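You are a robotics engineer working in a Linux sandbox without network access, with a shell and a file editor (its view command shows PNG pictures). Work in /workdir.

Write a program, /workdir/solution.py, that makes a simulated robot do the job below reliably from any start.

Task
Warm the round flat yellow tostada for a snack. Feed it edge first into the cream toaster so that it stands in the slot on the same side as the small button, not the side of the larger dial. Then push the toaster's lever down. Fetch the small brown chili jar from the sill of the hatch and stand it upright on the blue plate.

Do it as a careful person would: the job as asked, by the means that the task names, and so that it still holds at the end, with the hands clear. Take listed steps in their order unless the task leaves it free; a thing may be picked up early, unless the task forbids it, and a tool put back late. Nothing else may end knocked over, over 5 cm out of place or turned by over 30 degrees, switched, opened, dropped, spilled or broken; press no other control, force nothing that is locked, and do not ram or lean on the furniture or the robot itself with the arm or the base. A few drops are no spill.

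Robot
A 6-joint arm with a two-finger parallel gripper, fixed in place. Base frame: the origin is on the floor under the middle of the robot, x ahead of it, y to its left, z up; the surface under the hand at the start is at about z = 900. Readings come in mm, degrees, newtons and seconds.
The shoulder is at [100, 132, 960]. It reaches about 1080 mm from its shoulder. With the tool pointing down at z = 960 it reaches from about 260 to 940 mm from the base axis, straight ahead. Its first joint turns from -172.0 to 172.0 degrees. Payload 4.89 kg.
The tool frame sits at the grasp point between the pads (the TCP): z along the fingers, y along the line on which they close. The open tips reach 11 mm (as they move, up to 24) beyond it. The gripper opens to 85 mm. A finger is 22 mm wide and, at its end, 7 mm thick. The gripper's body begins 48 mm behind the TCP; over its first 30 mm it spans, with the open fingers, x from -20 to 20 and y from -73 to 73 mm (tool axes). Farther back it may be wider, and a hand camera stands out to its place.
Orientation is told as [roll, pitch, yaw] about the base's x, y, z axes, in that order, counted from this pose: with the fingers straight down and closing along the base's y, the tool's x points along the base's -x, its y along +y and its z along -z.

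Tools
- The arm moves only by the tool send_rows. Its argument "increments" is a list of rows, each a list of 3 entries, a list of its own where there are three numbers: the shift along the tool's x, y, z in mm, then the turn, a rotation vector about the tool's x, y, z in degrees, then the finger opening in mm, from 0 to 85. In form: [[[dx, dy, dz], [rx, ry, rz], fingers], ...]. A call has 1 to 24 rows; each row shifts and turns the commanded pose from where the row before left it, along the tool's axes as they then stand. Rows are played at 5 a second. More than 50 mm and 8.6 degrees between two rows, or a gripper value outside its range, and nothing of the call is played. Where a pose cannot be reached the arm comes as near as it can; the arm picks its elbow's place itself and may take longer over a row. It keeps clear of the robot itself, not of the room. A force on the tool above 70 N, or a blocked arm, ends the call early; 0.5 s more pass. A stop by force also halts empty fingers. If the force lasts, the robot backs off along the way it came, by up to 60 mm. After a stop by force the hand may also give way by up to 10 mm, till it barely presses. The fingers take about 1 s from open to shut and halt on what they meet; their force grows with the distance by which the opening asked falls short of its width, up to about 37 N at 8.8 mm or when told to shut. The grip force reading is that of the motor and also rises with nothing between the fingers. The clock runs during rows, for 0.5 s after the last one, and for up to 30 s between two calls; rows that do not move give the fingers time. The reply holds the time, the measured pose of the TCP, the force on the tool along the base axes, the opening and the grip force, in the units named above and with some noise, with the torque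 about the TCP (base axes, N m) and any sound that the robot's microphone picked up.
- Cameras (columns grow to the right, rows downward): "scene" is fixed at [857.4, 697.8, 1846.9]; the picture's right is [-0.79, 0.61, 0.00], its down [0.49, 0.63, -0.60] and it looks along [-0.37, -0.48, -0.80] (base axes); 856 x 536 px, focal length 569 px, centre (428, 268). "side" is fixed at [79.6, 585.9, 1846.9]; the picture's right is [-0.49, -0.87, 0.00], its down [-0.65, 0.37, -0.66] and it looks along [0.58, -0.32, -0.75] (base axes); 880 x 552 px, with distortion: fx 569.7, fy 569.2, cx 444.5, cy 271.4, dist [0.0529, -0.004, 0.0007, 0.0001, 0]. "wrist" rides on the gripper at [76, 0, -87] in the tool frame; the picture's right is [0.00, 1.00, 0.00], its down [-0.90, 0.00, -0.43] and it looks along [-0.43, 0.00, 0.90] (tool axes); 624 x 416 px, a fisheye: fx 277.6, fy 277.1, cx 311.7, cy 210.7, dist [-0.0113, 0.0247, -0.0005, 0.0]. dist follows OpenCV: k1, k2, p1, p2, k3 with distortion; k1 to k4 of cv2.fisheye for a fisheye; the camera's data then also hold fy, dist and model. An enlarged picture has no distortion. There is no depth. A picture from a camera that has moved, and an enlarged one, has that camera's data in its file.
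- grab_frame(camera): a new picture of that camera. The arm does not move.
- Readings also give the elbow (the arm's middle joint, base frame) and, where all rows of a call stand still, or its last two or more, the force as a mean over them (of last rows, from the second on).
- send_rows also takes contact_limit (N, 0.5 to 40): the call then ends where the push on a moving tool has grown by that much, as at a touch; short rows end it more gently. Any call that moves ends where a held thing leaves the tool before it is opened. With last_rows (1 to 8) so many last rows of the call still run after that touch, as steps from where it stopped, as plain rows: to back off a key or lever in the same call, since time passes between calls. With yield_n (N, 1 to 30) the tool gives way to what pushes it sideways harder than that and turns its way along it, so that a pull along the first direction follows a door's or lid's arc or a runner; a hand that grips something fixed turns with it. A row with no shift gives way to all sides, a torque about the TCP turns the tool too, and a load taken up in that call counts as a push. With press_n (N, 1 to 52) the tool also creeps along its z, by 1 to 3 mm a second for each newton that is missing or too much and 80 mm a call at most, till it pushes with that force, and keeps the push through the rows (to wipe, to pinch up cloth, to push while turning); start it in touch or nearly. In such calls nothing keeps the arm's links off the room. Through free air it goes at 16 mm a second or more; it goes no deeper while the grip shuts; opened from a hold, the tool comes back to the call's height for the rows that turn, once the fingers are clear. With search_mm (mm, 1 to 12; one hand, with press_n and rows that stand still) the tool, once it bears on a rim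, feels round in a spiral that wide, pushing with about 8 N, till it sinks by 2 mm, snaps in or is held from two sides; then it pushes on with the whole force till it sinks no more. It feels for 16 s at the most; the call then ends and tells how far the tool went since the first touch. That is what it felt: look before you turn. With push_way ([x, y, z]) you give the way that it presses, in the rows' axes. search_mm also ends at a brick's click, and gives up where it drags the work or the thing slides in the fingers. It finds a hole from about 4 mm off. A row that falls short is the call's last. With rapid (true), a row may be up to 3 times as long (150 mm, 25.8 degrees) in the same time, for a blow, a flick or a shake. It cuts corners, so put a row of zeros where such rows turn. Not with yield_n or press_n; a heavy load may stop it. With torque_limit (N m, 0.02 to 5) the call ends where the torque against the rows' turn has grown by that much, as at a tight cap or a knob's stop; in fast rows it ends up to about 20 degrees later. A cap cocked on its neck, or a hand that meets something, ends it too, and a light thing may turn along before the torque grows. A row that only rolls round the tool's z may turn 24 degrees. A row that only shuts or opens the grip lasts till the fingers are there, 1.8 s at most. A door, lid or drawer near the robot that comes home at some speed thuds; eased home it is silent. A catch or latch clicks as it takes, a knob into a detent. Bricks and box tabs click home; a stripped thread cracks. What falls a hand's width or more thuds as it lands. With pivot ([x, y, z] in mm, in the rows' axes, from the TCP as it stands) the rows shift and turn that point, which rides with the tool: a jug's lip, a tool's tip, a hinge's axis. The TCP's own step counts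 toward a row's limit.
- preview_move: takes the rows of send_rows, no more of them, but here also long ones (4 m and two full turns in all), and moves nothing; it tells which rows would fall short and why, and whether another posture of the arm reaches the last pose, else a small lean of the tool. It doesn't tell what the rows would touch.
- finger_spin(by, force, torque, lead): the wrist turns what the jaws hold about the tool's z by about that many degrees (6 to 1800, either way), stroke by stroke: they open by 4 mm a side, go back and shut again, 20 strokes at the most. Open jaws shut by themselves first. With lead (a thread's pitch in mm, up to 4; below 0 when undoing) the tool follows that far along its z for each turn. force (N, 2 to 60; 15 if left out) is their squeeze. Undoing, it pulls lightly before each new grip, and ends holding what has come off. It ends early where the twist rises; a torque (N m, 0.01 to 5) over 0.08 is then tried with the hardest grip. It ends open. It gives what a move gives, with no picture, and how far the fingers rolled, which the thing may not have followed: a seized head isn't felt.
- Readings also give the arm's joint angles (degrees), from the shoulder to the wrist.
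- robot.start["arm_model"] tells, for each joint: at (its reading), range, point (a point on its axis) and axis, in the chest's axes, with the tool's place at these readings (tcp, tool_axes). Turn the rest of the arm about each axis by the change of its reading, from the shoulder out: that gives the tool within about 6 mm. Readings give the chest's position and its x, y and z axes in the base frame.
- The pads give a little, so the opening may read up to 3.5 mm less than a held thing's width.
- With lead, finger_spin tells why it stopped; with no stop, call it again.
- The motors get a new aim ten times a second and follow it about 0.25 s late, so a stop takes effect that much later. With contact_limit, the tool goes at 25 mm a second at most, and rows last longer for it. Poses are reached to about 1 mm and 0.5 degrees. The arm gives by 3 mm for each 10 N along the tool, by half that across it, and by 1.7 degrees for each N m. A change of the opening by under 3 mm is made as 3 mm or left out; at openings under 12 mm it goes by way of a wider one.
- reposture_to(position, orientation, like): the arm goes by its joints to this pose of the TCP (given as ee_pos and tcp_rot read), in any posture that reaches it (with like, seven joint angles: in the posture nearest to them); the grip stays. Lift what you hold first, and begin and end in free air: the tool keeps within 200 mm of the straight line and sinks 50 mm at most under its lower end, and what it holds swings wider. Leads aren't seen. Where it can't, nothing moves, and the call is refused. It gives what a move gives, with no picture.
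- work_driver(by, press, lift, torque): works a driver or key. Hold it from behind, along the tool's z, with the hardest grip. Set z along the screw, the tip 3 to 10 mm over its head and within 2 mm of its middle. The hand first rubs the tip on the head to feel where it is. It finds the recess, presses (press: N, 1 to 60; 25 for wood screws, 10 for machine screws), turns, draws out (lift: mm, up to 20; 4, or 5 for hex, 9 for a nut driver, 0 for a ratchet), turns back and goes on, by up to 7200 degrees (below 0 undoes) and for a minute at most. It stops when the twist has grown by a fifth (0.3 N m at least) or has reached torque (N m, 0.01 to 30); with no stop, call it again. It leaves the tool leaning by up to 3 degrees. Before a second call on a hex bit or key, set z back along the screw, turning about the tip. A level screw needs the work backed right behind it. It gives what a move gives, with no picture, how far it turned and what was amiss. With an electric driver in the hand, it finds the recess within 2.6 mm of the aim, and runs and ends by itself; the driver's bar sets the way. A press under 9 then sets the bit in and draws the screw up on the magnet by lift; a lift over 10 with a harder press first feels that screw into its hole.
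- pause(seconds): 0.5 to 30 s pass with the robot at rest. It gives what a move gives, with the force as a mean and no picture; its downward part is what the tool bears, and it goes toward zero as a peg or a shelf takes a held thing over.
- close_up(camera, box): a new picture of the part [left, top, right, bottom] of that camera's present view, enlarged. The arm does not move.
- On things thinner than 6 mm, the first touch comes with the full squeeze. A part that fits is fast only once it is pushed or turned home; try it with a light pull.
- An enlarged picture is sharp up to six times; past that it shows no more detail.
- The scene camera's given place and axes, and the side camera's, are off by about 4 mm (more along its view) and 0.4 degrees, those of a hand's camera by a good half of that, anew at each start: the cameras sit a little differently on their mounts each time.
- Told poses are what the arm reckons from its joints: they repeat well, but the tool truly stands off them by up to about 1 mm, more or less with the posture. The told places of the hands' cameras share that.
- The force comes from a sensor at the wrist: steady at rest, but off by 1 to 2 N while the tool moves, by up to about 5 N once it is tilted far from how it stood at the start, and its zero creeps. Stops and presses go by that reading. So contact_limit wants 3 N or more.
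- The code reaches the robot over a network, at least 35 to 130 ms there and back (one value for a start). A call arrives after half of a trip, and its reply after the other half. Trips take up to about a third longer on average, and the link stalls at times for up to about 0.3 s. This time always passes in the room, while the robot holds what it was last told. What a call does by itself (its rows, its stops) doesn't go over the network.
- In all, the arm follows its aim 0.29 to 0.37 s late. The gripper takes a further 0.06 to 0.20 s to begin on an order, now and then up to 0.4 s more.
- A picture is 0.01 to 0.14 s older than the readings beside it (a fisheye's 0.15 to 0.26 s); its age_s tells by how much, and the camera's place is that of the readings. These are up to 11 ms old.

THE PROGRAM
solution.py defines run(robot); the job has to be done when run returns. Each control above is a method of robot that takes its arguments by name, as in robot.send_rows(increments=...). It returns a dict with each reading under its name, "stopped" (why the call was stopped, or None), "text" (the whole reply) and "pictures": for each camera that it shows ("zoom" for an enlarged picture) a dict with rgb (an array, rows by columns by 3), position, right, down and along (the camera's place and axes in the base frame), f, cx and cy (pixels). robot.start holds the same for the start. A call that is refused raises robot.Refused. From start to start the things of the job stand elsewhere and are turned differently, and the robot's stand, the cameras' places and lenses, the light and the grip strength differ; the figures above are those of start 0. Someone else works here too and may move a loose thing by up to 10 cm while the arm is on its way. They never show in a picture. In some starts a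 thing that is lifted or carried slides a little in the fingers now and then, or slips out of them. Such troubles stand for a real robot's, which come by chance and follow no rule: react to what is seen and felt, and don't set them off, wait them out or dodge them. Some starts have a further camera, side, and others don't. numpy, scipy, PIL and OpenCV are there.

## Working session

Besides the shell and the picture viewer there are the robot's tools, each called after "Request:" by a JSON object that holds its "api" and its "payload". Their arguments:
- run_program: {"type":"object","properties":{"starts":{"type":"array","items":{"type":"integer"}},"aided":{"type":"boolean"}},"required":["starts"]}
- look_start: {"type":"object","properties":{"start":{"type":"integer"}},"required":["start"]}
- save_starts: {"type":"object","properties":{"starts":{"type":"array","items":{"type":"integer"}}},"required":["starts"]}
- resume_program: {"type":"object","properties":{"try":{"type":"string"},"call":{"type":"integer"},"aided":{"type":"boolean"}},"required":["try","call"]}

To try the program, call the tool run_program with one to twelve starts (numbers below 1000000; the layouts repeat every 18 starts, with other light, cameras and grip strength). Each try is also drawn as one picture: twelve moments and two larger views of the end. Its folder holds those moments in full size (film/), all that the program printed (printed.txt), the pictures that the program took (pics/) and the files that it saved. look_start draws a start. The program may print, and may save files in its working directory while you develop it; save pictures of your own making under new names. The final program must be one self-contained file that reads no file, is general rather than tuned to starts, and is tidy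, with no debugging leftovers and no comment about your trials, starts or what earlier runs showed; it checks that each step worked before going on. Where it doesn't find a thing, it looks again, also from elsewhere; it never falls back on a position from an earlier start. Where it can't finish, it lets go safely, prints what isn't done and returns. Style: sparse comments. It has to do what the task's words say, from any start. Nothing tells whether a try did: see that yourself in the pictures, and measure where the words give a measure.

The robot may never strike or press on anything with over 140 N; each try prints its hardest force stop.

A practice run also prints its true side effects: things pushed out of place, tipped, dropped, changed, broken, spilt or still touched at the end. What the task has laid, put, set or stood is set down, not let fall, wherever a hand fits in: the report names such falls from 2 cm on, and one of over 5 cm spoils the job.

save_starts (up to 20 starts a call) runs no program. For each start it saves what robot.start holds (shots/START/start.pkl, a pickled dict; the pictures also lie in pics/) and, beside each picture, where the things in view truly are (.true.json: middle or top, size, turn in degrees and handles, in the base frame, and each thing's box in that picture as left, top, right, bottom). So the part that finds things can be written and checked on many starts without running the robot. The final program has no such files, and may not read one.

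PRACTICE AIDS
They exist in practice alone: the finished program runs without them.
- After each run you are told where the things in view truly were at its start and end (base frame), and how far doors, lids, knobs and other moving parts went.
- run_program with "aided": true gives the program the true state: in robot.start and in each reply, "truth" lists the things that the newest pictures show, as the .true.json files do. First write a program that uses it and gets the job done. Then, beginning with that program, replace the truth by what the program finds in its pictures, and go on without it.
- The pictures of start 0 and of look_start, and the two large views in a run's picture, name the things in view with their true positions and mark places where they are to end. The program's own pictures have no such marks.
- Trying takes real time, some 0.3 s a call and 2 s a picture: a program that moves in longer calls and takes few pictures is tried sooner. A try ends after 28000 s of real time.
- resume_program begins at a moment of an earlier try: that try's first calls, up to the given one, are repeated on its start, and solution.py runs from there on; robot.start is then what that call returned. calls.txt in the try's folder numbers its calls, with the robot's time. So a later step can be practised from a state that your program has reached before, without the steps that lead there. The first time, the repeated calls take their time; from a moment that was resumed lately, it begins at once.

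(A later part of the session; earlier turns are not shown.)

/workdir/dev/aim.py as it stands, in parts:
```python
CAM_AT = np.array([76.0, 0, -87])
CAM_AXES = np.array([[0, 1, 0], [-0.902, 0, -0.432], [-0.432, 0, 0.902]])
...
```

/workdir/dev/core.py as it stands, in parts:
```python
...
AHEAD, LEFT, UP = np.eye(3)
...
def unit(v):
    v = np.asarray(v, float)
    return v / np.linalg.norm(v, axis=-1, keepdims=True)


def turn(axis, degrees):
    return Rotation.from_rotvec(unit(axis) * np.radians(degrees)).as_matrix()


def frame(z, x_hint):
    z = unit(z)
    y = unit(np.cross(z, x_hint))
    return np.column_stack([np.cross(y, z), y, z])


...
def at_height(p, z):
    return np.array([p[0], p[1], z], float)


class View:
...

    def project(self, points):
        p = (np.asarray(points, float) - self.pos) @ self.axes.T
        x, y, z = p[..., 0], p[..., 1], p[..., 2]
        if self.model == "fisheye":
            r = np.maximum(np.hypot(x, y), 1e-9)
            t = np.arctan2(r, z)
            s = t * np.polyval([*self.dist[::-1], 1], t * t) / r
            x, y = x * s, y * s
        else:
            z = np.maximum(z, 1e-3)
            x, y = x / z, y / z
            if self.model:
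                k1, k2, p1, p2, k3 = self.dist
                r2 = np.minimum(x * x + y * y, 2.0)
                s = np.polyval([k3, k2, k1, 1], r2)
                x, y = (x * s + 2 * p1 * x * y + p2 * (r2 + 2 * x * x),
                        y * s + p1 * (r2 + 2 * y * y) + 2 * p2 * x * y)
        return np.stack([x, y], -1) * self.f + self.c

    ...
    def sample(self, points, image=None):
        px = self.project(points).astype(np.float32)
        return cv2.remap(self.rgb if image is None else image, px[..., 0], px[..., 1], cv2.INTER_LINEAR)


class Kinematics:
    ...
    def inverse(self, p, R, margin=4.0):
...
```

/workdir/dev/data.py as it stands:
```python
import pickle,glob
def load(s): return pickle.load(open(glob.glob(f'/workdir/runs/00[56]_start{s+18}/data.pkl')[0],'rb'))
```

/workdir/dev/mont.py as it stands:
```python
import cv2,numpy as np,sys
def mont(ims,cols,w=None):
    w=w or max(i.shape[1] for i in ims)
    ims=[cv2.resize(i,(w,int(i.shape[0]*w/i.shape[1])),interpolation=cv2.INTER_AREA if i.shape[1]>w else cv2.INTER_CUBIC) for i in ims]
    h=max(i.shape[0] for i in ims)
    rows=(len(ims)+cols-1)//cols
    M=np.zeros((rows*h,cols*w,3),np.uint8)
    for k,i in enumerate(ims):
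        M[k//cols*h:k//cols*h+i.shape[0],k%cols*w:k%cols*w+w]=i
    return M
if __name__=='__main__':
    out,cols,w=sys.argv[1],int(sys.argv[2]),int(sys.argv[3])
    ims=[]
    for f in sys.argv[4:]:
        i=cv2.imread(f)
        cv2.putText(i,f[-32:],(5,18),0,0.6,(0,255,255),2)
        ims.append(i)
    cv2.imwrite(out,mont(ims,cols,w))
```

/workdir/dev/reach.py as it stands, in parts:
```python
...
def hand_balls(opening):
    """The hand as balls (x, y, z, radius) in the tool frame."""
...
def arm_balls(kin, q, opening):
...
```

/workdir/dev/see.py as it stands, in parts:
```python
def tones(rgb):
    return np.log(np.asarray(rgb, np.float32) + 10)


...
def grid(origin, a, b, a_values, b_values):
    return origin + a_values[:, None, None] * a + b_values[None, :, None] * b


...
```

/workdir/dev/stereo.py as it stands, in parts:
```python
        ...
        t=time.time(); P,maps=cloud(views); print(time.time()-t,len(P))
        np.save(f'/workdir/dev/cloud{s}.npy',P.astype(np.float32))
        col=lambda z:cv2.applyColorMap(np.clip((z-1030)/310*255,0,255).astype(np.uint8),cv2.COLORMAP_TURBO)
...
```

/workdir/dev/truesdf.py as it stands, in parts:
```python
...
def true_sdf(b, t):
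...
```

Request:
{"api": "run_program", "payload": {"starts": [25,27,34,7,18,22,26,28], "aided": true}}

```text
start 25: the program ran to its end; ended at 55 s after 24 calls; force stops 0; side effects: chili jar o1 tipped; picture: runs/010_start25/film.png
truly, at the start (base frame, mm): dry tostada middle [622.0, -16.0, 902.0], turned -32.0 degrees; toaster lever middle [849.0, 100.0, 1026.0], slid to -0.0 (shut 0.0, open 76.0); chili jar middle [530.0, 817.0, 1107.0], turned 129.0 degrees; lunch plate middle [599.0, 286.0, 912.0], turned -25.0 degrees
truly, at the end (base frame, mm): dry tostada middle [622.0, -16.0, 902.0], turned -32.0 degrees; left toaster slot top [851.0, 141.0, 1020.0], turned 45.0 degrees; toaster lever middle [849.0, 100.0, 1026.0], slid to -0.0 (shut 0.0, open 76.0); chili jar middle [486.0, 787.0, 1092.0], turned 137.0 degrees; lunch plate middle [599.0, 286.0, 912.0], turned -25.0 degrees; toaster cancel button middle [753.0, 46.0, 938.0], slid to -0.0 (shut 0.0, open 2.0); plastic cup middle [873.0, 428.0, 1140.0], turned 135.0 degrees; toaster middle [871.0, 122.0, 995.0], turned -45.0 degrees; toaster browning dial middle [793.0, 1.0, 938.0], turned to 100.0 degrees (shut 0.0, open 250.0); top baking drawer middle [549.0, 153.0, 715.0], slid to 0.0 (shut 0.0, open 400.0); small steel pot middle [969.0, 417.0, 1103.0], turned 135.0 degrees; yellow tin middle [700.0, 672.0, 1090.0], turned 135.0 degrees; art brush middle [977.0, 344.0, 1208.0], turned 134.0 degrees; art brush middle [992.0, 287.0, 1208.0], turned 135.0 degrees; brush pot middle [1018.0, 325.0, 1130.0], turned 135.0 degrees
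truly, parts that move: toaster lever slides from 0 (shut) to 76 (open) mm: -0 at the start, -0 to -0 on the way, -0 at the end; toaster cancel button slides from 0 (shut) to 2 (open) mm: -0 at the start, -0 to -0 on the way, -0 at the end; top baking drawer slides from 0 (shut) to 400 (open) mm: 0 at the start, 0 to 0 on the way, 0 at the end; toaster browning dial turns from 0 (shut) to 250 (open) degrees: 100 at the start, 100 to 100 on the way, 100 at the end
3 [ 30.  10. 151.   0.   1.] -13.868051057435277
shut  [40 58 26] 89 0.0 | lift  [52 62 56] 89 0.0 | w  [51 63 55] 89 0.0 | lift  [116  97 190] 89 0.0 | over  [-219  452  265] 89 0.0 | near  [-362  377  -29] 89 0.0 | touch  [-375  367  -55] 89 0.0 |

start 27: the program ran to its end; ended at 60 s after 26 calls; force stops 0; side effects: none; picture: runs/010_start27/film.png
truly, at the start (base frame, mm): dry tostada middle [660.0, -115.0, 902.0], turned -69.0 degrees; toaster lever middle [849.0, 29.0, 1026.0], slid to -0.0 (shut 0.0, open 76.0); chili jar middle [641.0, 747.0, 1107.0], turned 30.0 degrees; lunch plate middle [630.0, 156.0, 912.0], turned 139.0 degrees
truly, at the end (base frame, mm): dry tostada middle [660.0, -115.0, 902.0], turned -69.0 degrees; toaster lever middle [849.0, 29.0, 1026.0], slid to -0.0 (shut 0.0, open 76.0); chili jar middle [628.0, 158.0, 942.0], turned -19.0 degrees; lunch plate middle [630.0, 156.0, 912.0], turned 139.0 degrees; toaster middle [871.0, 51.0, 995.0], turned -45.0 degrees; plastic cup middle [873.0, 357.0, 1140.0], turned 135.0 degrees; top baking drawer middle [549.0, 82.0, 715.0], slid to 0.0 (shut 0.0, open 400.0); art brush middle [992.0, 217.0, 1208.0], turned 135.0 degrees; art brush middle [977.0, 274.0, 1208.0], turned 134.0 degrees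; small steel pot middle [969.0, 346.0, 1103.0], turned 135.0 degrees; brush pot middle [1018.0, 255.0, 1130.0], turned 135.0 degrees; art brush middle [1045.0, 217.0, 1208.0], turned 136.0 degrees; art brush middle [1026.0, 299.0, 1208.0], turned 137.0 degrees
truly, parts that move: toaster lever slides from 0 (shut) to 76 (open) mm: -0 at the start, -0 to -0 on the way, -0 at the end; top baking drawer slides from 0 (shut) to 400 (open) mm: 0 at the start, 0 to 0 on the way, 0 at the end
9 [ 34.  36. -20.   0.   6.] 11.24435510130693
shut  [-19  -5  37] 1 47.1 | lift  [-19  -5  37] 1 47.1 | w  [-19  -5  37] 1 47.1 | lift  [-22  -7  39] 7 47.7 | over  [-21  -7  39] 5 47.7 | near  [-21  -8  40] 5 47.7 | touch stopped in row 11: the force o [-21  -7  40] 5 47.7 |

start 34: the program ran to its end; ended at 58 s after 27 calls; force stops 0; side effects: none; picture: runs/010_start34/film.png
truly, at the start (base frame, mm): dry tostada middle [715.0, -131.0, 902.0], turned 140.0 degrees; left toaster slot top [887.0, 106.0, 1020.0], turned 45.0 degrees; toaster lever middle [885.0, 64.0, 1026.0], slid to -0.0 (shut 0.0, open 76.0); chili jar middle [692.0, 760.0, 1107.0], turned -107.0 degrees; lunch plate middle [637.0, 262.0, 912.0], turned -50.0 degrees
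truly, at the end (base frame, mm): dry tostada middle [715.0, -131.0, 902.0], turned 140.0 degrees; toaster lever middle [885.0, 64.0, 1026.0], slid to -0.0 (shut 0.0, open 76.0); chili jar middle [638.0, 265.0, 942.0], turned 178.0 degrees; lunch plate middle [637.0, 262.0, 912.0], turned -50.0 degrees; plastic cup middle [909.0, 392.0, 1140.0], turned 135.0 degrees; toaster cancel button middle [789.0, 11.0, 938.0], slid to -0.0 (shut 0.0, open 2.0); toaster middle [907.0, 86.0, 995.0], turned -45.0 degrees; toaster browning dial middle [828.0, -34.0, 938.0], turned to 100.0 degrees (shut 0.0, open 250.0); yellow tin middle [735.0, 636.0, 1090.0], turned 135.0 degrees; small steel pot middle [1004.0, 382.0, 1103.0], turned 135.0 degrees; top baking drawer middle [584.0, 117.0, 715.0], slid to 0.0 (shut 0.0, open 400.0); art brush middle [1013.0, 309.0, 1208.0], turned 134.0 degrees; vinegar bottle middle [626.0, 675.0, 1145.0], turned -45.0 degrees; art brush middle [1027.0, 252.0, 1208.0], turned 135.0 degrees; brush pot middle [1054.0, 290.0, 1130.0], turned 135.0 degrees
truly, parts that move: toaster lever slides from 0 (shut) to 76 (open) mm: -0 at the start, -0 to -0 on the way, -0 at the end; toaster cancel button slides from 0 (shut) to 2 (open) mm: -0 at the start, -0 to -0 on the way, -0 at the end; top baking drawer slides from 0 (shut) to 400 (open) mm: 0 at the start, 0 to 0 on the way, 0 at the end; toaster browning dial turns from 0 (shut) to 250 (open) degrees: 100 at the start, 100 to 100 on the way, 100 at the end
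4 [ 47.  37. 198.   7.   7.] 12.975545027371885
shut  [21 -4 29] 0 47.4 | lift  [21 -5 30] 1 47.4 | w  [22 -5 29] 1 47.4 | lift  [22 -5 29] 11 47.4 | over  [22 -5 28] 1 47.4 | near  [22 -5 29] 1 47.4 | touch stopped in row 12: the force o [22 -4 29] 1 47.4 |

start 7: the program ran to its end; ended at 57 s after 26 calls; force stops 0; side effects: chili jar o1 tipped; picture: runs/010_start7/film.png
truly, at the start (base frame, mm): dry tostada middle [622.0, -16.0, 902.0], turned -32.0 degrees; toaster lever middle [849.0, 100.0, 1026.0], slid to -0.0 (shut 0.0, open 76.0); chili jar middle [530.0, 817.0, 1107.0], turned 129.0 degrees; lunch plate middle [599.0, 286.0, 912.0], turned -25.0 degrees
truly, at the end (base frame, mm): dry tostada middle [622.0, -16.0, 902.0], turned -32.0 degrees; left toaster slot top [851.0, 141.0, 1020.0], turned 45.0 degrees; toaster lever middle [849.0, 100.0, 1026.0], slid to -0.0 (shut 0.0, open 76.0); chili jar middle [567.0, 822.0, 1093.0], turned 100.0 degrees; lunch plate middle [599.0, 286.0, 912.0], turned -25.0 degrees; plastic cup middle [873.0, 428.0, 1140.0], turned 135.0 degrees; toaster cancel button middle [753.0, 46.0, 938.0], slid to -0.0 (shut 0.0, open 2.0); toaster middle [871.0, 122.0, 995.0], turned -45.0 degrees; toaster browning dial middle [793.0, 1.0, 938.0], turned to 100.0 degrees (shut 0.0, open 250.0); top baking drawer middle [549.0, 153.0, 715.0], slid to 0.0 (shut 0.0, open 400.0); small steel pot middle [969.0, 417.0, 1103.0], turned 135.0 degrees; yellow tin middle [700.0, 672.0, 1090.0], turned 135.0 degrees; art brush middle [977.0, 344.0, 1208.0], turned 134.0 degrees; art brush middle [992.0, 287.0, 1208.0], turned 135.0 degrees; brush pot middle [1018.0, 325.0, 1130.0], turned 135.0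 degrees
truly, parts that move: toaster lever slides from 0 (shut) to 76 (open) mm: -0 at the start, -0 to -0 on the way, -0 at the end; toaster cancel button slides from 0 (shut) to 2 (open) mm: -0 at the start, -0 to -0 on the way, -0 at the end; top baking drawer slides from 0 (shut) to 400 (open) mm: 0 at the start, 0 to 0 on the way, 0 at the end; toaster browning dial turns from 0 (shut) to 250 (open) degrees: 100 at the start, 100 to 100 on the way, 100 at the end
4 [ 29.   9. 149.   2.   3.] -14.63167768949604
shut  [14  8 35] 0 48.0 | lift stopped in row 6: the held thi [26 17 59] 18 32.1 | w  [27 10 62] 28 0.0 | lift  [105  22 233] 89 0.0 | over  [-292  416  297] 89 0.0 | near  [-431  334    3] 89 0.0 | touch  [-444  326  -15] 89 0.0 |

start 18: the program ran to its end; ended at 59 s after 27 calls; force stops 0; side effects: none; picture: runs/010_start18/film.png
truly, at the start (base frame, mm): dry tostada middle [665.0, -40.0, 902.0], turned 40.0 degrees; toaster lever middle [849.0, 29.0, 1026.0], slid to -0.0 (shut 0.0, open 76.0); chili jar middle [547.0, 640.0, 1107.0], turned -81.0 degrees; lunch plate middle [572.0, 182.0, 912.0], turned 149.0 degrees
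truly, at the end (base frame, mm): dry tostada middle [665.0, -40.0, 902.0], turned 40.0 degrees; toaster lever middle [849.0, 29.0, 1026.0], slid to -0.0 (shut 0.0, open 76.0); chili jar middle [571.0, 181.0, 942.0], turned -119.0 degrees; lunch plate middle [572.0, 182.0, 912.0], turned 149.0 degrees; toaster cancel button middle [753.0, -25.0, 938.0], slid to -0.0 (shut 0.0, open 2.0); toaster middle [871.0, 51.0, 995.0], turned -45.0 degrees; plastic cup middle [873.0, 357.0, 1140.0], turned 135.0 degrees; toaster browning dial middle [793.0, -70.0, 938.0], turned to 100.0 degrees (shut 0.0, open 250.0); top baking drawer middle [549.0, 82.0, 715.0], slid to 0.0 (shut 0.0, open 400.0); small steel pot middle [969.0, 346.0, 1103.0], turned 135.0 degrees; yellow tin middle [700.0, 601.0, 1090.0], turned 135.0 degrees; art brush middle [977.0, 274.0, 1208.0], turned 134.0 degrees; art brush middle [992.0, 217.0, 1208.0], turned 135.0 degrees
truly, parts that move: toaster lever slides from 0 (shut) to 76 (open) mm: -0 at the start, -0 to -0 on the way, -0 at the end; toaster cancel button slides from 0 (shut) to 2 (open) mm: -0 at the start, -0 to -0 on the way, -0 at the end; top baking drawer slides from 0 (shut) to 400 (open) mm: 0 at the start, 0 to 0 on the way, 0 at the end; toaster browning dial turns from 0 (shut) to 250 (open) degrees: 100 at the start, 100 to 100 on the way, 100 at the end
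30 [  1. -14. 180.  10.   0.] 0.00025542248219336086
shut  [ 1  0 27] 0 45.0 | lift  [ 2  0 28] 2 45.0 | w  [ 2  0 28] 2 45.0 | lift  [ 1  0 27] 12 45.0 | over  [ 1  0 28] 0 45.0 | near  [ 2  1 28] 0 45.0 | touch stopped in row 13: the force o [ 2  1 27] 0 45.0 |

start 22: the program ran to its end; ended at 58 s after 27 calls; force stops 0; side effects: none; picture: runs/010_start22/film.png
truly, at the start (base frame, mm): dry tostada middle [581.0, -214.0, 902.0], turned -153.0 degrees; left toaster slot top [851.0, 0.0, 1020.0], turned 45.0 degrees; toaster lever middle [849.0, -42.0, 1026.0], slid to -0.0 (shut 0.0, open 76.0); chili jar middle [648.0, 631.0, 1107.0], turned 105.0 degrees; lunch plate middle [556.0, 114.0, 912.0], turned -61.0 degrees
truly, at the end (base frame, mm): dry tostada middle [581.0, -214.0, 902.0], turned -153.0 degrees; left toaster slot top [851.0, 0.0, 1020.0], turned 45.0 degrees; toaster lever middle [849.0, -42.0, 1026.0], slid to -0.0 (shut 0.0, open 76.0); chili jar middle [554.0, 112.0, 942.0], turned 55.0 degrees; lunch plate middle [556.0, 114.0, 912.0], turned -61.0 degrees; toaster cancel button middle [753.0, -95.0, 938.0], slid to -0.0 (shut 0.0, open 2.0); toaster middle [871.0, -20.0, 995.0], turned -45.0 degrees; plastic cup middle [873.0, 286.0, 1140.0], turned 135.0 degrees; toaster browning dial middle [793.0, -140.0, 938.0], turned to 100.0 degrees (shut 0.0, open 250.0); yellow tin middle [700.0, 530.0, 1090.0], turned 135.0 degrees; small steel pot middle [969.0, 276.0, 1103.0], turned 135.0 degrees
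truly, parts that move: toaster lever slides from 0 (shut) to 76 (open) mm: -0 at the start, -0 to -0 on the way, -0 at the end; toaster browning dial turns from 0 (shut) to 250 (open) degrees: 100 at the start, 100 to 100 on the way, 100 at the end; toaster cancel button slides from 0 (shut) to 2 (open) mm: -0 at the start, -0 to -0 on the way, -0 at the end
19 [ 12.   4. 180.   8.   0.] 0.019213919098933704
shut  [ 7 -1 28] 1 45.2 | lift  [ 7 -1 28] 2 45.2 | w  [ 7 -1 28] 2 45.2 | lift  [ 7 -1 29] 12 45.2 | over  [ 9  0 30] 1 44.8 | near  [10 -1 36] 0 44.8 | touch stopped in row 8: the force on [10  0 36] 0 44.8 |

start 26: the program ran to its end; ended at 61 s after 26 calls; force stops 0; side effects: none; picture: runs/010_start26/film.png
truly, at the start (base frame, mm): dry tostada middle [750.0, -151.0, 902.0], turned 75.0 degrees; toaster lever middle [849.0, 29.0, 1026.0], slid to -0.0 (shut 0.0, open 76.0); chili jar middle [654.0, 508.0, 1107.0], turned 42.0 degrees; lunch plate middle [520.0, 163.0, 912.0], turned 125.0 degrees
truly, at the end (base frame, mm): dry tostada middle [750.0, -151.0, 902.0], turned 75.0 degrees; toaster lever middle [849.0, 29.0, 1026.0], slid to -0.0 (shut 0.0, open 76.0); chili jar middle [520.0, 163.0, 942.0], turned 21.0 degrees; lunch plate middle [520.0, 163.0, 912.0], turned 125.0 degrees; toaster cancel button middle [753.0, -25.0, 938.0], slid to -0.0 (shut 0.0, open 2.0); top baking drawer middle [549.0, 82.0, 715.0], slid to 0.0 (shut 0.0, open 400.0); toaster middle [871.0, 51.0, 995.0], turned -45.0 degrees; toaster browning dial middle [793.0, -70.0, 938.0], turned to 100.0 degrees (shut 0.0, open 250.0); plastic cup middle [873.0, 357.0, 1140.0], turned 135.0 degrees
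truly, parts that move: toaster lever slides from 0 (shut) to 76 (open) mm: -0 at the start, -0 to -0 on the way, -0 at the end; top baking drawer slides from 0 (shut) to 400 (open) mm: 0 at the start, 0 to 0 on the way, 0 at the end; toaster browning dial turns from 0 (shut) to 250 (open) degrees: 100 at the start, 100 to 100 on the way, 100 at the end; toaster cancel button slides from 0 (shut) to 2 (open) mm: -0 at the start, -0 to -0 on the way, -0 at the end
44 [ 0. 28. 16. 10.  0.] -0.00014193859386760232
shut  [ 1  0 28] 0 44.7 | lift  [ 1  0 28] 2 44.7 | w  [ 1  0 28] 2 44.7 | lift  [ 1  0 30] 11 44.7 | over  [-1  0 32] 3 44.7 | near  [-1  0 41] 1 44.7 | touch stopped in row 6: the force on [-1  0 41] 1 44.7 |

start 28: the program ran to its end; ended at 64 s after 27 calls; force stops 0; side effects: none; picture: runs/010_start28/film.png
truly, at the start (base frame, mm): dry tostada middle [746.0, -169.0, 902.0], turned -74.0 degrees; toaster lever middle [849.0, 29.0, 1026.0], slid to -0.0 (shut 0.0, open 76.0); chili jar middle [622.0, 752.0, 1107.0], turned -73.0 degrees; lunch plate middle [466.0, 125.0, 912.0], turned -45.0 degrees
truly, at the end (base frame, mm): dry tostada middle [746.0, -169.0, 902.0], turned -74.0 degrees; left toaster slot top [851.0, 71.0, 1020.0], turned 45.0 degrees; toaster lever middle [849.0, 29.0, 1026.0], slid to -0.0 (shut 0.0, open 76.0); chili jar middle [466.0, 125.0, 942.0], turned -126.0 degrees; lunch plate middle [466.0, 125.0, 912.0], turned -45.0 degrees; toaster cancel button middle [753.0, -25.0, 938.0], slid to -0.0 (shut 0.0, open 2.0); top baking drawer middle [549.0, 82.0, 715.0], slid to 0.0 (shut 0.0, open 400.0); toaster browning dial middle [793.0, -70.0, 938.0], turned to 100.0 degrees (shut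 0.0, open 250.0); toaster middle [871.0, 51.0, 995.0], turned -45.0 degrees
truly, parts that move: toaster lever slides from 0 (shut) to 76 (open) mm: -0 at the start, -0 to -0 on the way, -0 at the end; top baking drawer slides from 0 (shut) to 400 (open) mm: 0 at the start, 0 to 0 on the way, 0 at the end; toaster browning dial turns from 0 (shut) to 250 (open) degrees: 100 at the start, 100 to 100 on the way, 100 at the end; toaster cancel button slides from 0 (shut) to 2 (open) mm: -0 at the start, -0 to -0 on the way, -0 at the end
33 [29. 20.  0. 10.  0.] -0.009188930078588778
shut  [-12  -1  25] 0 45.2 | lift  [-13  -1  25] 2 45.2 | w  [-13  -1  25] 2 45.2 | lift  [-13  -1  25] 12 45.2 | over  [-13   0  25] 0 45.2 | near  [-13  -1  24] 0 45.2 | touch stopped in row 14: the force o [-12  -1  24] 1 45.2 |
```

```bash
cd /workdir; ls runs/010_start25/pics runs/010_start25/film | head -50; cat runs/010_start25/calls.txt | head -12; python dev/mont.py dev/t.png 3 624 $(ls runs/010_start25/pics/*wrist.png | sed -n '3,5p')
```

```text
runs/010_start25/film:
00_0s.png
01_8s.png
02_8s.png
03_16s.png
04_24s.png
05_33s.png
06_33s.png
07_39s.png
08_47s.png
09_53s.png
10_53s.png
11_55s.png

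runs/010_start25/pics:
000_scene.json
000_scene.png
000_side.json
000_side.png
000_wrist.json
000_wrist.png
004_wrist.json
004_wrist.png
009_wrist.json
009_wrist.png
012_wrist.json
012_wrist.png
014_wrist.json
014_wrist.png
020_wrist.json
020_wrist.png
024_wrist.json
024_wrist.png
027_wrist.json
027_wrist.png
1 4.0 s send_rows
2 8.0 s send_rows
3 8.1 s grab_frame
4 16.1 s send_rows
5 18.4 s send_rows
6 20.4 s send_rows
7 20.6 s grab_frame
8 24.3 s send_rows
9 24.5 s grab_frame
10 26.4 s send_rows
11 26.6 s grab_frame
12 28.6 s send_rows
```

View /workdir/dev/t.png

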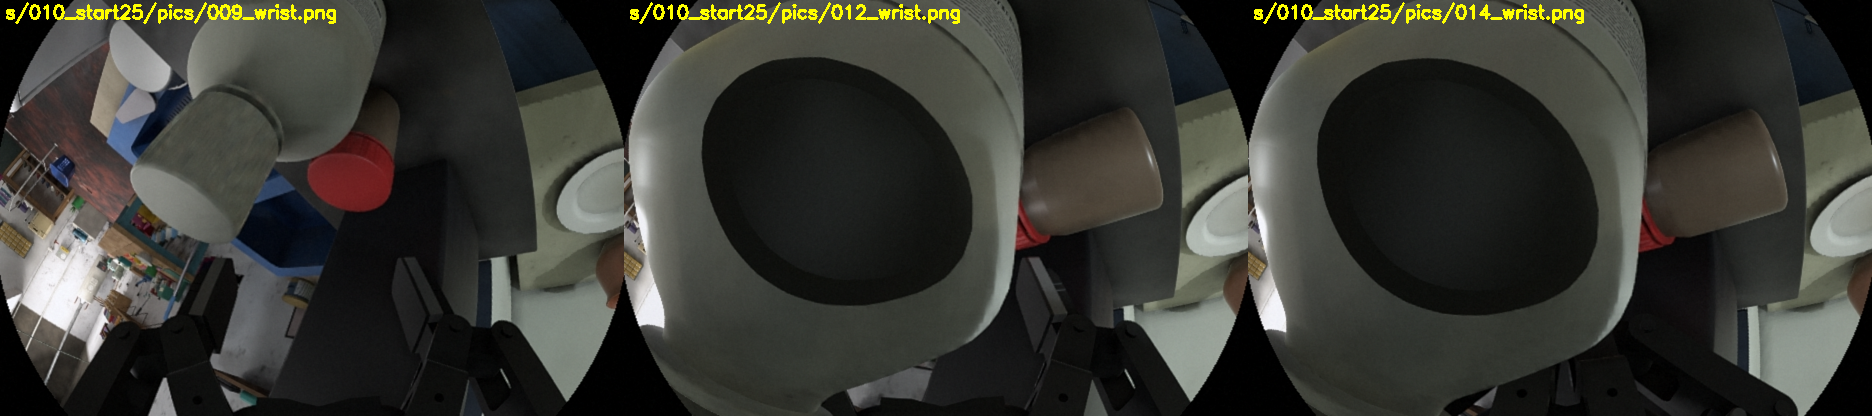

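```bash
cd /workdir; cat > /tmp/b.py <<'E'
import sys,time; sys.path.insert(0,'/workdir/dev')
from data import load
exec(''.join(open(f'/workdir/dev/{n}.py').read() for n in ('head','core','reach','truesdf')))
def best(kin,distance,cap,want,opening=60,maxskew=3):
    outward = unit(at_height(cap - kin.base, 0))
    def ev(x,flip):
        lean, bearing, skew, sink, depth = x
        heading = turn(UP, bearing) @ outward
        z = np.sin(np.radians(lean)) * heading - np.cos(np.radians(lean)) * UP
        R=turn(heading,skew)@frame(z,flip*(heading+.1*UP)); p=cap-sink*UP-depth*R[:,2]
        q=kin.inverse(p,R)
        if q is None or q[2]<7: return 500-lean,None
        b=arm_balls(kin,q,opening); d=distance(b[:,:3])-b[:,3]
        bite = sink + min(9 / max(abs(R[2, 0]), 0.1), (19.5 - depth) / max(-R[2, 2], 0.1))
        return -d.min()+3*max(want-bite,0),(d.min().round(1),q[2].round(),(R.T@(b[d.argmin(),:3]-p)).round())
    r=min([(optimize.differential_evolution(lambda x:ev(x,f)[0],[(0,89),b,(-maxskew,maxskew),(0,30),(0,13)],popsize=8,maxiter=50,seed=0,polish=False),f) for f in (1,-1) for b in ((-90,0),(0,90))],key=lambda r:r[0].fun)
    return r[0].x.round(),r[1],ev(r[0].x,r[1])[1]
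for s in (2,3,5,7,9,11,12,13,15,16):
    D=load(s);T=D['T'];K=Kinematics(D['start']); f=true_sdf(T['vinegar bottle']['centre'],T['yellow tin']['centre']); cap=at_height(T['chili jar']['centre'],1145)
    for want in (22,32): print(s,want,*best(K,f,cap,want))
E
python /tmp/b.py | sed 's/np.float64//g;s/array//g'
```

```text
2 22 [53. 83. -3. 28. 13.] 1 ((28.5), (9.0), ([  7., -34.,  15.]))
2 32 [53. 83. -3. 29. 13.] 1 ((28.7), (7.0), ([  7., -34.,  15.]))
3 22 [71. 67. -2. 13. 13.] 1 ((34.3), (18.0), ([  7., -63., -82.]))
3 32 [66. 65.  1. 22. 11.] 1 ((33.4), (17.0), ([ -7., -63., -82.]))
5 22 [35. 31.  3.  6.  7.] -1 ((18.7), (7.0), ([  20.,   16., -167.]))
5 32 [57. 60.  2. 21. 13.] 1 ((15.2), (8.0), ([  7., -61., -65.]))
7 22 [28. 26. -3.  3.  0.] 1 ((-5.5), (7.0), ([  0.,  32., -56.]))
7 32 [27. 23. -3. 12.  2.] -1 ((-9.3), (8.0), ([  0., -29., -68.]))
9 22 [45. 51.  3. 10. 11.] 1 ((2.8), (8.0), ([ -11.,  -22., -167.]))
9 32 [48. 56.  3. 20.  0.] -1 ((-1.1), (7.0), ([  81.,    0., -100.]))
11 22 [65. 58.  2. 12. 13.] 1 ((6.8), (11.0), ([  7., -56., -31.]))
11 32 [34. 11.  3. 16.  6.] -1 ((1.5), (7.0), ([   0.,   -0., -142.]))
12 22 [33. 11.  3.  5.  6.] -1 ((-0.1), (8.0), ([  0.,  29., -68.]))
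12 32 [64. 63. -3. 22. 13.] 1 ((-1.0), (8.0), ([  7., -56., -31.]))
13 22 [44. 30.  3.  9. 10.] 1 ((0.7), (7.0), ([ -7., -62., -76.]))
13 32 [45. 33.  3. 20.  0.] -1 ((-4.1), (7.0), ([  7.,  63., -82.]))
15 22 [ 67. -12.  -3.  13.  13.] -1 ((8.9), (93.0), ([ -7., -34.,  15.]))
15 32 [ 63. -12.  -3.  22.  13.] -1 ((8.6), (92.0), ([-7., 34., 15.]))
16 22 [43. 30.  3.  9. 10.] -1 ((-0.5), (7.0), ([  7.,  61., -71.]))
16 32 [ 41. -26.  -3.  19.   9.] 1 ((-3.8), (7.0), ([  -0.,    0., -142.]))
```

```bash
cd /workdir; cat > /tmp/c.py <<'E'
import sys,time; sys.path.insert(0,'/workdir/dev')
from data import load
exec(''.join(open(f'/workdir/dev/{n}.py').read() for n in ('head','core','reach','truesdf')))
def cyl(P,c,r,top):
    a=np.linalg.norm(P[...,:2]-c[:2],axis=-1)-r; z=P[...,2]-top
    return np.hypot(np.maximum(a,0),np.maximum(z,0))+np.minimum(np.maximum(a,z),0)
for s in (2,5,7,9,11,12,13,15,16):
    D=load(s);T=D['T'];kin=Kinematics(D['start']); b=np.array(T['vinegar bottle']['centre']);t=np.array(T['yellow tin']['centre']); cap=at_height(T['chili jar']['centre'],1145)
    k=b+[-104,146,0]; L=np.array(T['toaster lever']['handles'][0])
    def rest(P):
        d=np.stack([abs((P-k)@U)-45,abs((P-k)@V)-67.5,P[...,2]-1315],-1)
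        return np.min([np.linalg.norm(np.maximum(d,0),axis=-1)+np.minimum(d.max(-1),0),cyl(P,t,45,1110),P[...,2]-1070],0)
    bot=lambda P,b:np.minimum(cyl(P,b,30,1185),cyl(P,b,16,1220))
    outward = unit(at_height(cap - kin.base, 0)); C=[];B=[]
    for lean,bearing,flip,depth in itertools.product(range(0,81,4),range(-90,91,5),(1,-1),(0,9)):
        heading = turn(UP, bearing) @ outward
        z = np.sin(np.radians(lean)) * heading - np.cos(np.radians(lean)) * UP
        R=frame(z,flip*(heading+.1*UP)); sink=34-min(9 / max(abs(R[2, 0]), 0.1), (19.5 - depth) / max(-R[2, 2], 0.1))
        q=kin.inverse(cap-sink*UP-depth*z,R)
        if q is None or q[2]<10: continue
        C.append((lean,bearing,flip,depth,round(q[2]))); a=arm_balls(kin,q,62)
        sh=turn(UP,q[0])@LEFT
        B.append(np.vstack([np.c_[kin.base+(a[:,:3]-kin.base)@turn(sh,-d).T,a[:,3]] for d in (0,2,5)]))
    n=min(map(len,B)); B=np.array([x[:n] for x in B])
    r=(rest(B[...,:3])-B[...,3]).min(1)
    c=np.minimum(r,(bot(B[...,:3],b)-B[...,3]).min(1)); print(s,len(C),'now %.0f'%c.max(),'without %.0f'%r.max(),'bottle u %.0f'%((b-L)@U),end=' | ')
    for ang in range(0,360,30):
        b2=b+42*turn(UP,ang)@U
        if (b2-L)@U<312 or np.linalg.norm((b2-t)[:2])<80 or np.linalg.norm((b2-cap)[:2])<60: continue
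        c=np.minimum(r,(bot(B[...,:3],b2)-B[...,3]).min(1)); print('%d:%.0f'%(ang,c.max()),end=' ')
    print()
E
python /tmp/c.py
```

```text
2 2060 now 23 without 42 bottle u 312 | 0:33 30:42 60:42 
5 1005 now 7 without 41 bottle u 368 | 0:-14 30:-7 60:10 90:25 120:35 150:39 180:39 210:30 240:21 270:20 330:-5 
7 1122 now -13 without 21 bottle u 368 | 0:-9 120:-22 150:-17 180:-12 210:-8 240:-1 270:3 300:2 330:-7 
9 1080 now -5 without 22 bottle u 368 | 0:-9 30:-16 60:-7 90:5 120:12 150:20 180:22 210:8 240:6 
11 796 now -5 without 36 bottle u 369 | 30:-4 60:13 90:22 120:28 150:27 180:22 210:8 240:-1 270:-10 300:-22 
12 881 now -7 without 31 bottle u 368 | 30:-13 60:5 90:13 120:21 150:22 180:14 210:2 240:-1 270:-9 
13 649 now -7 without 38 bottle u 368 | 0:-26 30:-23 60:-11 90:5 120:14 150:20 180:19 210:8 240:13 
15 2654 now 5 without 41 bottle u 368 | 0:25 30:16 60:6 180:-0 210:9 240:14 270:19 300:24 330:26 
16 702 now -8 without 41 bottle u 368 | 0:-27 30:-26 60:-12 90:2 120:13 150:18 180:16 210:9 240:13 330:-19 
```

```bash
cd /workdir; tail -4 runs/004_start7/calls.txt; cat > solution.py <<'E'
def run(robot):
    last = None
    for i in range(24):
        r = robot.pause(seconds=30)
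        s = [(t["name"], t.get("now"), t["centre"]) for t in r["truth"] if t["name"] in ("toaster lever", "dry tostada")]
        snd = [l for l in r["text"].split("\n") if "sound" in l or "hear" in l]
        if s != last or snd: print(r["time_s"], s, snd)
        last = s
    robot.grab_frame(camera="side")
    print(r["time_s"], r["text"])
E
```

```text
96 130.8 s send_rows
97 132.9 s send_rows
98 134.1 s send_rows
99 134.1 s grab_frame
```

Request:
{"api": "resume_program", "payload": {"try": "004_start7", "call": 99, "aided": true}}

```text
start 7: the program ran to its end; ended at 868 s after 25 calls; force stops 0; side effects: none; picture: runs/011_start7/film.png
truly, at the start (base frame, mm): dry tostada middle [622.0, -16.0, 902.0], turned -32.0 degrees; toaster lever middle [849.0, 100.0, 1026.0], slid to -0.0 (shut 0.0, open 76.0); chili jar middle [530.0, 817.0, 1107.0], turned 129.0 degrees; lunch plate middle [599.0, 286.0, 912.0], turned -25.0 degrees
truly, at the end (base frame, mm): dry tostada middle [630.0, -55.0, 902.0], turned -33.0 degrees; toaster lever middle [849.0, 100.0, 1026.0], slid to -0.0 (shut 0.0, open 76.0); chili jar middle [530.0, 817.0, 1107.0], turned 129.0 degrees; lunch plate middle [599.0, 286.0, 912.0], turned -25.0 degrees; toaster browning dial middle [793.0, 1.0, 938.0], turned to 100.0 degrees (shut 0.0, open 250.0); top school drawer middle [789.0, -88.0, 715.0], slid to 0.0 (shut 0.0, open 400.0); top baking drawer middle [549.0, 153.0, 715.0], slid to 0.0 (shut 0.0, open 400.0); toaster middle [871.0, 122.0, 995.0], turned -45.0 degrees
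truly, parts that move: toaster lever slides from 0 (shut) to 76 (open) mm: -0 at the start, -0 to -0 on the way, -0 at the end; toaster browning dial turns from 0 (shut) to 250 (open) degrees: 100 at the start, 100 to 100 on the way, 100 at the end; top school drawer slides from 0 (shut) to 400 (open) mm: 0 at the start, 0 to 0 on the way, 0 at the end; top baking drawer slides from 0 (shut) to 400 (open) mm: 0 at the start, 0 to 0 on the way, 0 at the end
164.7 [('dry tostada', None, [630.0, -55.0, 902.0]), ('toaster lever', -0.0, [849.0, 100.0, 1026.0])] []
868.1 time_s: 868.1
ee_pos: [589.1, -95.8, 955.5]
tcp_rot: [0.1, -16.7, 45.0]
force: [0.4, 0.0, -0.2]
mean force: [0.36, 0.01, -0.21]
torque: [0.01, 0.01, -0.02]
finger_gap: 30.0
gripper_force: 0.0
joint angles: [-32.3, 6.4, 0.0, 114.5, 124.6, 73.7, -76.8]
elbow: [103.9, -19.0, 1381.8]
chest position: [-0.3, 0.2, 960.0]
chest axes: [[1.0, 0.0, 0.0], [0.0, 1.0, 0.0], [0.0, 0.0, 1.0]]
```

```bash
cd /workdir; for r in 002_start13 003_start4; do tail -3 runs/$r/calls.txt; grep -o "'now': [-0-9.]*" runs/$r/printed.txt | tr '\n' ' '; echo; done
```

```text
21 24.0 s grab_frame
22 24.1 s close_up
23 24.1 s grab_frame
'now': -0.0 'now': -0.0 
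63 83.8 s grab_frame
64 114.5 s pause
65 114.7 s grab_frame
'now': 76.0 'now': 75.4 'now': 100.0 'now': -0.0 'now': 75.4 'now': 100.0 'now': -0.0 
```

Request:
{"api": "resume_program", "payload": {"try": "003_start4", "call": 63, "aided": true}}

```text
start 4: the program ran to its end; ended at 819 s after 25 calls; force stops 0; side effects: none; picture: runs/012_start4/film.png
truly, at the start (base frame, mm): dry tostada middle [581.0, -214.0, 902.0], turned -153.0 degrees; toaster lever middle [849.0, -42.0, 1026.0], slid to -0.0 (shut 0.0, open 76.0); chili jar middle [648.0, 631.0, 1107.0], turned 105.0 degrees; lunch plate middle [556.0, 114.0, 912.0], turned -61.0 degrees
truly, at the end (base frame, mm): dry tostada middle [865.0, 4.0, 1073.0], turned -99.0 degrees; toaster lever middle [849.0, -42.0, 1026.0], slid to -0.0 (shut 0.0, open 76.0); chili jar middle [648.0, 631.0, 1107.0], turned 105.0 degrees; lunch plate middle [556.0, 114.0, 912.0], turned -61.0 degrees; toaster browning dial middle [793.0, -140.0, 938.0], turned to 100.0 degrees (shut 0.0, open 250.0); toaster cancel button middle [753.0, -95.0, 938.0], slid to -0.0 (shut 0.0, open 2.0); toaster middle [871.0, -20.0, 995.0], turned -45.0 degrees; art brush middle [992.0, 146.0, 1208.0], turned 135.0 degrees; art brush middle [1045.0, 146.0, 1208.0], turned 136.0 degrees; art brush middle [977.0, 203.0, 1208.0], turned 134.0 degrees
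truly, parts that move: toaster lever slides from 0 (shut) to 76 (open) mm: -0 at the start, -0 to 76 on the way, -0 at the end; toaster browning dial turns from 0 (shut) to 250 (open) degrees: 100 at the start, 100 to 100 on the way, 100 at the end; top baking drawer slides from 0 (shut) to 400 (open) mm: 0 at the start, 0 to 0 on the way, 0 at the end; toaster cancel button slides from 0 (shut) to 2 (open) mm: -0 at the start, -0 to -0 on the way, -0 at the end
114.5 [('dry tostada', None, [855.0, 15.0, 1001.0]), ('toaster lever', 75.4, [849.0, -42.0, 951.0])] []
206.4 [('dry tostada', None, [865.0, 4.0, 1073.0]), ('toaster lever', -0.0, [849.0, -42.0, 1026.0])] ['heard: pop']
819.1 time_s: 819.1
ee_pos: [735.1, -162.2, 1192.4]
tcp_rot: [1.2, -24.6, 44.2]
force: [-0.6, 0.2, -1.3]
mean force: [-0.6, 0.15, -1.31]
torque: [0.04, -0.1, -0.06]
finger_gap: 0.0
gripper_force: 21.6
joint angles: [-33.1, 20.4, 0.0, 62.9, 87.7, 65.8, -76.6]
elbow: [188.0, -75.0, 1358.0]
chest position: [0.0, -0.1, 960.0]
chest axes: [[1.0, 0.0, 0.0], [0.0, 1.0, 0.0], [0.0, 0.0, 1.0]]
```

```bash
cd /workdir
cat > dev/calib.py <<'E'


def fit_mount(views):
    """How the hand camera really sits on the hand (shift, turn), from features seen in several views."""
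    sift = cv2.SIFT_create(1500, contrastThreshold=0.015)
    features = []
    for view in views:
        spots, marks = sift.detectAndCompute(cv2.cvtColor(view.rgb, cv2.COLOR_RGB2GRAY), None)
        features.append((view, view.rays([s.pt for s in spots]) @ view.axes.T, marks))
    pairs = []
    for (v, rays_v, marks_v), (w, rays_w, marks_w) in itertools.combinations(features, 2):
        matches = [m for m, n in cv2.BFMatcher().knnMatch(marks_v, marks_w, 2) if m.distance < 0.75 * n.distance]
        a, b = rays_v[[m.queryIdx for m in matches]], rays_w[[m.trainIdx for m in matches]]
        moved = np.linalg.norm(a - b, axis=1) > 0.02
        pairs.append((v, w, a[moved], b[moved]))

    def misses(x):
        R = Rotation.from_rotvec(x[3:], degrees=True).as_matrix()
        parts = []
        for v, w, a, b in pairs:
            base = unit(w.pos + x[:3] @ w.axes - v.pos - x[:3] @ v.axes)
            a, b = a @ R.T @ v.axes, b @ R.T @ w.axes
            parts.append(v.f[0] * np.cross(a, b) @ base / np.sqrt(np.sum(np.cross(a, base) ** 2 + np.cross(b, base) ** 2, 1)))
        return np.concatenate(parts)

    mount = np.zeros(6)
    good = abs(misses(mount)) < 6
    for scale in (1.5, 0.4):
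        mount = optimize.least_squares(lambda x: np.r_[misses(x)[good], x / [8, 8, 10, 0.8, 0.8, 0.8]], mount,
                                       loss="cauchy", f_scale=scale).x
    return mount
E
python - <<'E'
s=open('/workdir/dev/core.py').read()
s=s.replace('''    def project(self, points):''','''    def remount(self, mount):
        self.pos = self.pos + mount[:3] @ self.axes
        self.axes = Rotation.from_rotvec(mount[3:], degrees=True).as_matrix().T @ self.axes
        return self

    def project(self, points):''')
open('/workdir/dev/core.py','w').write(s)
E
cat > dev/depth.py <<'E'


def depth_maps(views, hidden):
    """Semi-global plane sweep: a point map for each view, on a shared pinhole grid."""
    K = np.array([[170.0, 0, 200], [0, 170.0, 150], [0, 0, 1]])
    cols, rows = np.meshgrid(np.arange(400), np.arange(230))
    rays = np.dstack([cols, rows, np.ones_like(cols)]) @ np.linalg.inv(K).T
    textures = []
    for view in views:
        points = view.pos + rays @ view.axes
        tone = view.sample(points, tones(cv2.GaussianBlur(view.rgb.astype(np.float32), (0, 0), 1.0)))
        grey = tone.mean(2)
        slope = np.dstack([cv2.Sobel(grey, -1, 1, 0), cv2.Sobel(grey, -1, 0, 1)])
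        texture = np.dstack([slope / (np.linalg.norm(slope, axis=2, keepdims=True) + 0.25),
                             tone[..., 0] - tone[..., 2], 0.7 * grey])
        texture[view.sample(points, (~hidden).astype(np.float32)) < 1] = np.nan
        textures.append(texture)
    nearness = np.linspace(1e-5, 1 / 140, 128)
    maps = []
    for view, own in zip(views, textures):
        cost = np.empty((*cols.shape, len(nearness)), np.float32)
        for k, near in enumerate(nearness):
            each = []
            for other, texture in zip(views, textures):
                if other is not view:
                    plane = other.axes @ view.axes.T + np.outer(other.axes @ (view.pos - other.pos), [0, 0, near])
                    seen = cv2.warpPerspective(texture, K @ plane @ np.linalg.inv(K), cols.shape[::-1],
                                               flags=cv2.INTER_LINEAR | cv2.WARP_INVERSE_MAP, borderValue=[np.nan] * 4)
                    each.append(cv2.blur(np.fmin(cv2.transform(cv2.absdiff(seen, own), np.ones((1, 4))), 0.9), (3, 3)))
            cost[..., k] = np.sort(each, 0)[:3].mean(0)
        total = np.zeros_like(cost)
        for way, axes in itertools.product((1, -1), [(0, 1, 2), (1, 0, 2)]):
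            run = 0 * cost.transpose(axes)[0]
            for line, total_line in zip(cost.transpose(axes)[::way], total.transpose(axes)[::way]):
                run = line + np.minimum(np.minimum(run, ndimage.minimum_filter1d(run, 3) + 0.08), 1.0)
                run -= run.min(1, keepdims=True)
                total_line += run
        depth = 1 / nearness[total.argmin(-1)]
        depth[np.isnan(own[..., 0])] = np.nan
        maps.append(depth.astype(np.float32))
    return K, rays, maps


def point_cloud(views, hidden):
    K, rays, maps = depth_maps(views, hidden)
    cloud = []
    for view, depth in zip(views, maps):
        points = view.pos + rays @ view.axes * depth[..., None]
        votes = 0
        for other, other_depth in zip(views, maps):
            p = ((points - other.pos) @ other.axes.T @ K.T).astype(np.float32)
            seen = cv2.remap(other_depth, p[..., 0] / p[..., 2], p[..., 1] / p[..., 2], cv2.INTER_NEAREST)
            votes = votes + (abs(seen - p[..., 2]) < 9)
        cloud.append(points[votes >= 3])
    return np.vstack(cloud)


def hand_mask(view, opening):
    """Pixels of the hand camera that show the fingers or lie outside the lens."""
    rays = view.rays(np.dstack(np.meshgrid(*map(np.arange, view.rgb.shape[1::-1])))) @ view.axes.T
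    hidden = rays[..., 2] < np.cos(np.radians(60))
    for *centre, radius in hand_balls(opening):
        c = CAM_AXES @ (centre - CAM_AT)
        if c[2] > 30:
            hidden |= rays @ unit(c) > np.cos(np.arcsin(min((radius + 4) / np.linalg.norm(c), 1)))
    return hidden
E
cat > /tmp/d.py <<'E'
import sys,time,pickle,os; sys.path.insert(0,'/workdir/dev')
from data import load; from mont import mont
exec(''.join(open(f'/workdir/dev/{n}.py').read() for n in ('head','core','aim','reach','see','calib','depth','truesdf')))
ims=[]
for s in map(int,sys.argv[1:]):
    D=load(s)
    T0={t['name']:t for t in D['start']['truth']}
    print([ (n,np.subtract(D['T'][n]['centre'],t['centre'])) for n,t in T0.items() if np.abs(np.subtract(D['T'][n]['centre'],t['centre'])).max()>3])
    m=fit_mount([View(D['start']['pictures']['wrist'])]+[View(D[n]) for n in ('s1','s2','top','front','edge','sill','st1')])
    views=[View(D[n]).remount(m) for n in ('st0','st1','st2','st3','st4')]
    hid=hand_mask(views[0],85)
    t=time.time(); P=point_cloud(views,hid); print(time.time()-t,len(P))
    np.save(f'/workdir/dev/cloud{s}.npy',P.astype(np.float32))
    col=lambda z:cv2.applyColorMap(np.clip((z-1030)/310*255,0,255).astype(np.uint8),cv2.COLORMAP_TURBO)
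    jar=np.array(D['T']['chili jar']['centre'])
    H=np.zeros((156,156)); ij=((P[:,:2]-jar[:2])/4+78).astype(int); ok=(ij>=0).all(1)&(ij<156).all(1)
    np.maximum.at(H,(155-ij[ok,0],155-ij[ok,1]),P[ok,2])
    im=cv2.resize(col(H),None,fx=3,fy=3,interpolation=cv2.INTER_NEAREST)
    f=lambda p:(int((78-(p[1]-jar[1])/4)*3),int((78-(p[0]-jar[0])/4)*3))
    for n,t in D['T'].items():
        if n in('chili jar','vinegar bottle','yellow tin'): cv2.circle(im,f(t['centre']),int(t['size'][0]/2*.75),(255,255,255),1)
        if 'block' in n: cv2.polylines(im,[cv2.boxPoints((f(t['centre']),(135*.75,90*.75),-45)).astype(int)],True,(255,255,255))
    a=views[0].rgb[...,::-1].copy(); a[hid]=a[hid]//2+(0,60,0)
    ims+=[a,im]
cv2.imwrite('/workdir/dev/t.png',mont(ims,4,440))
E
python /tmp/d.py 7 13 14 2
```

```text
[]
7.989697456359863 168384
[]
9.4961416721344 171216
[]
9.77005124092102 178335
[]
9.931347370147705 137955
```

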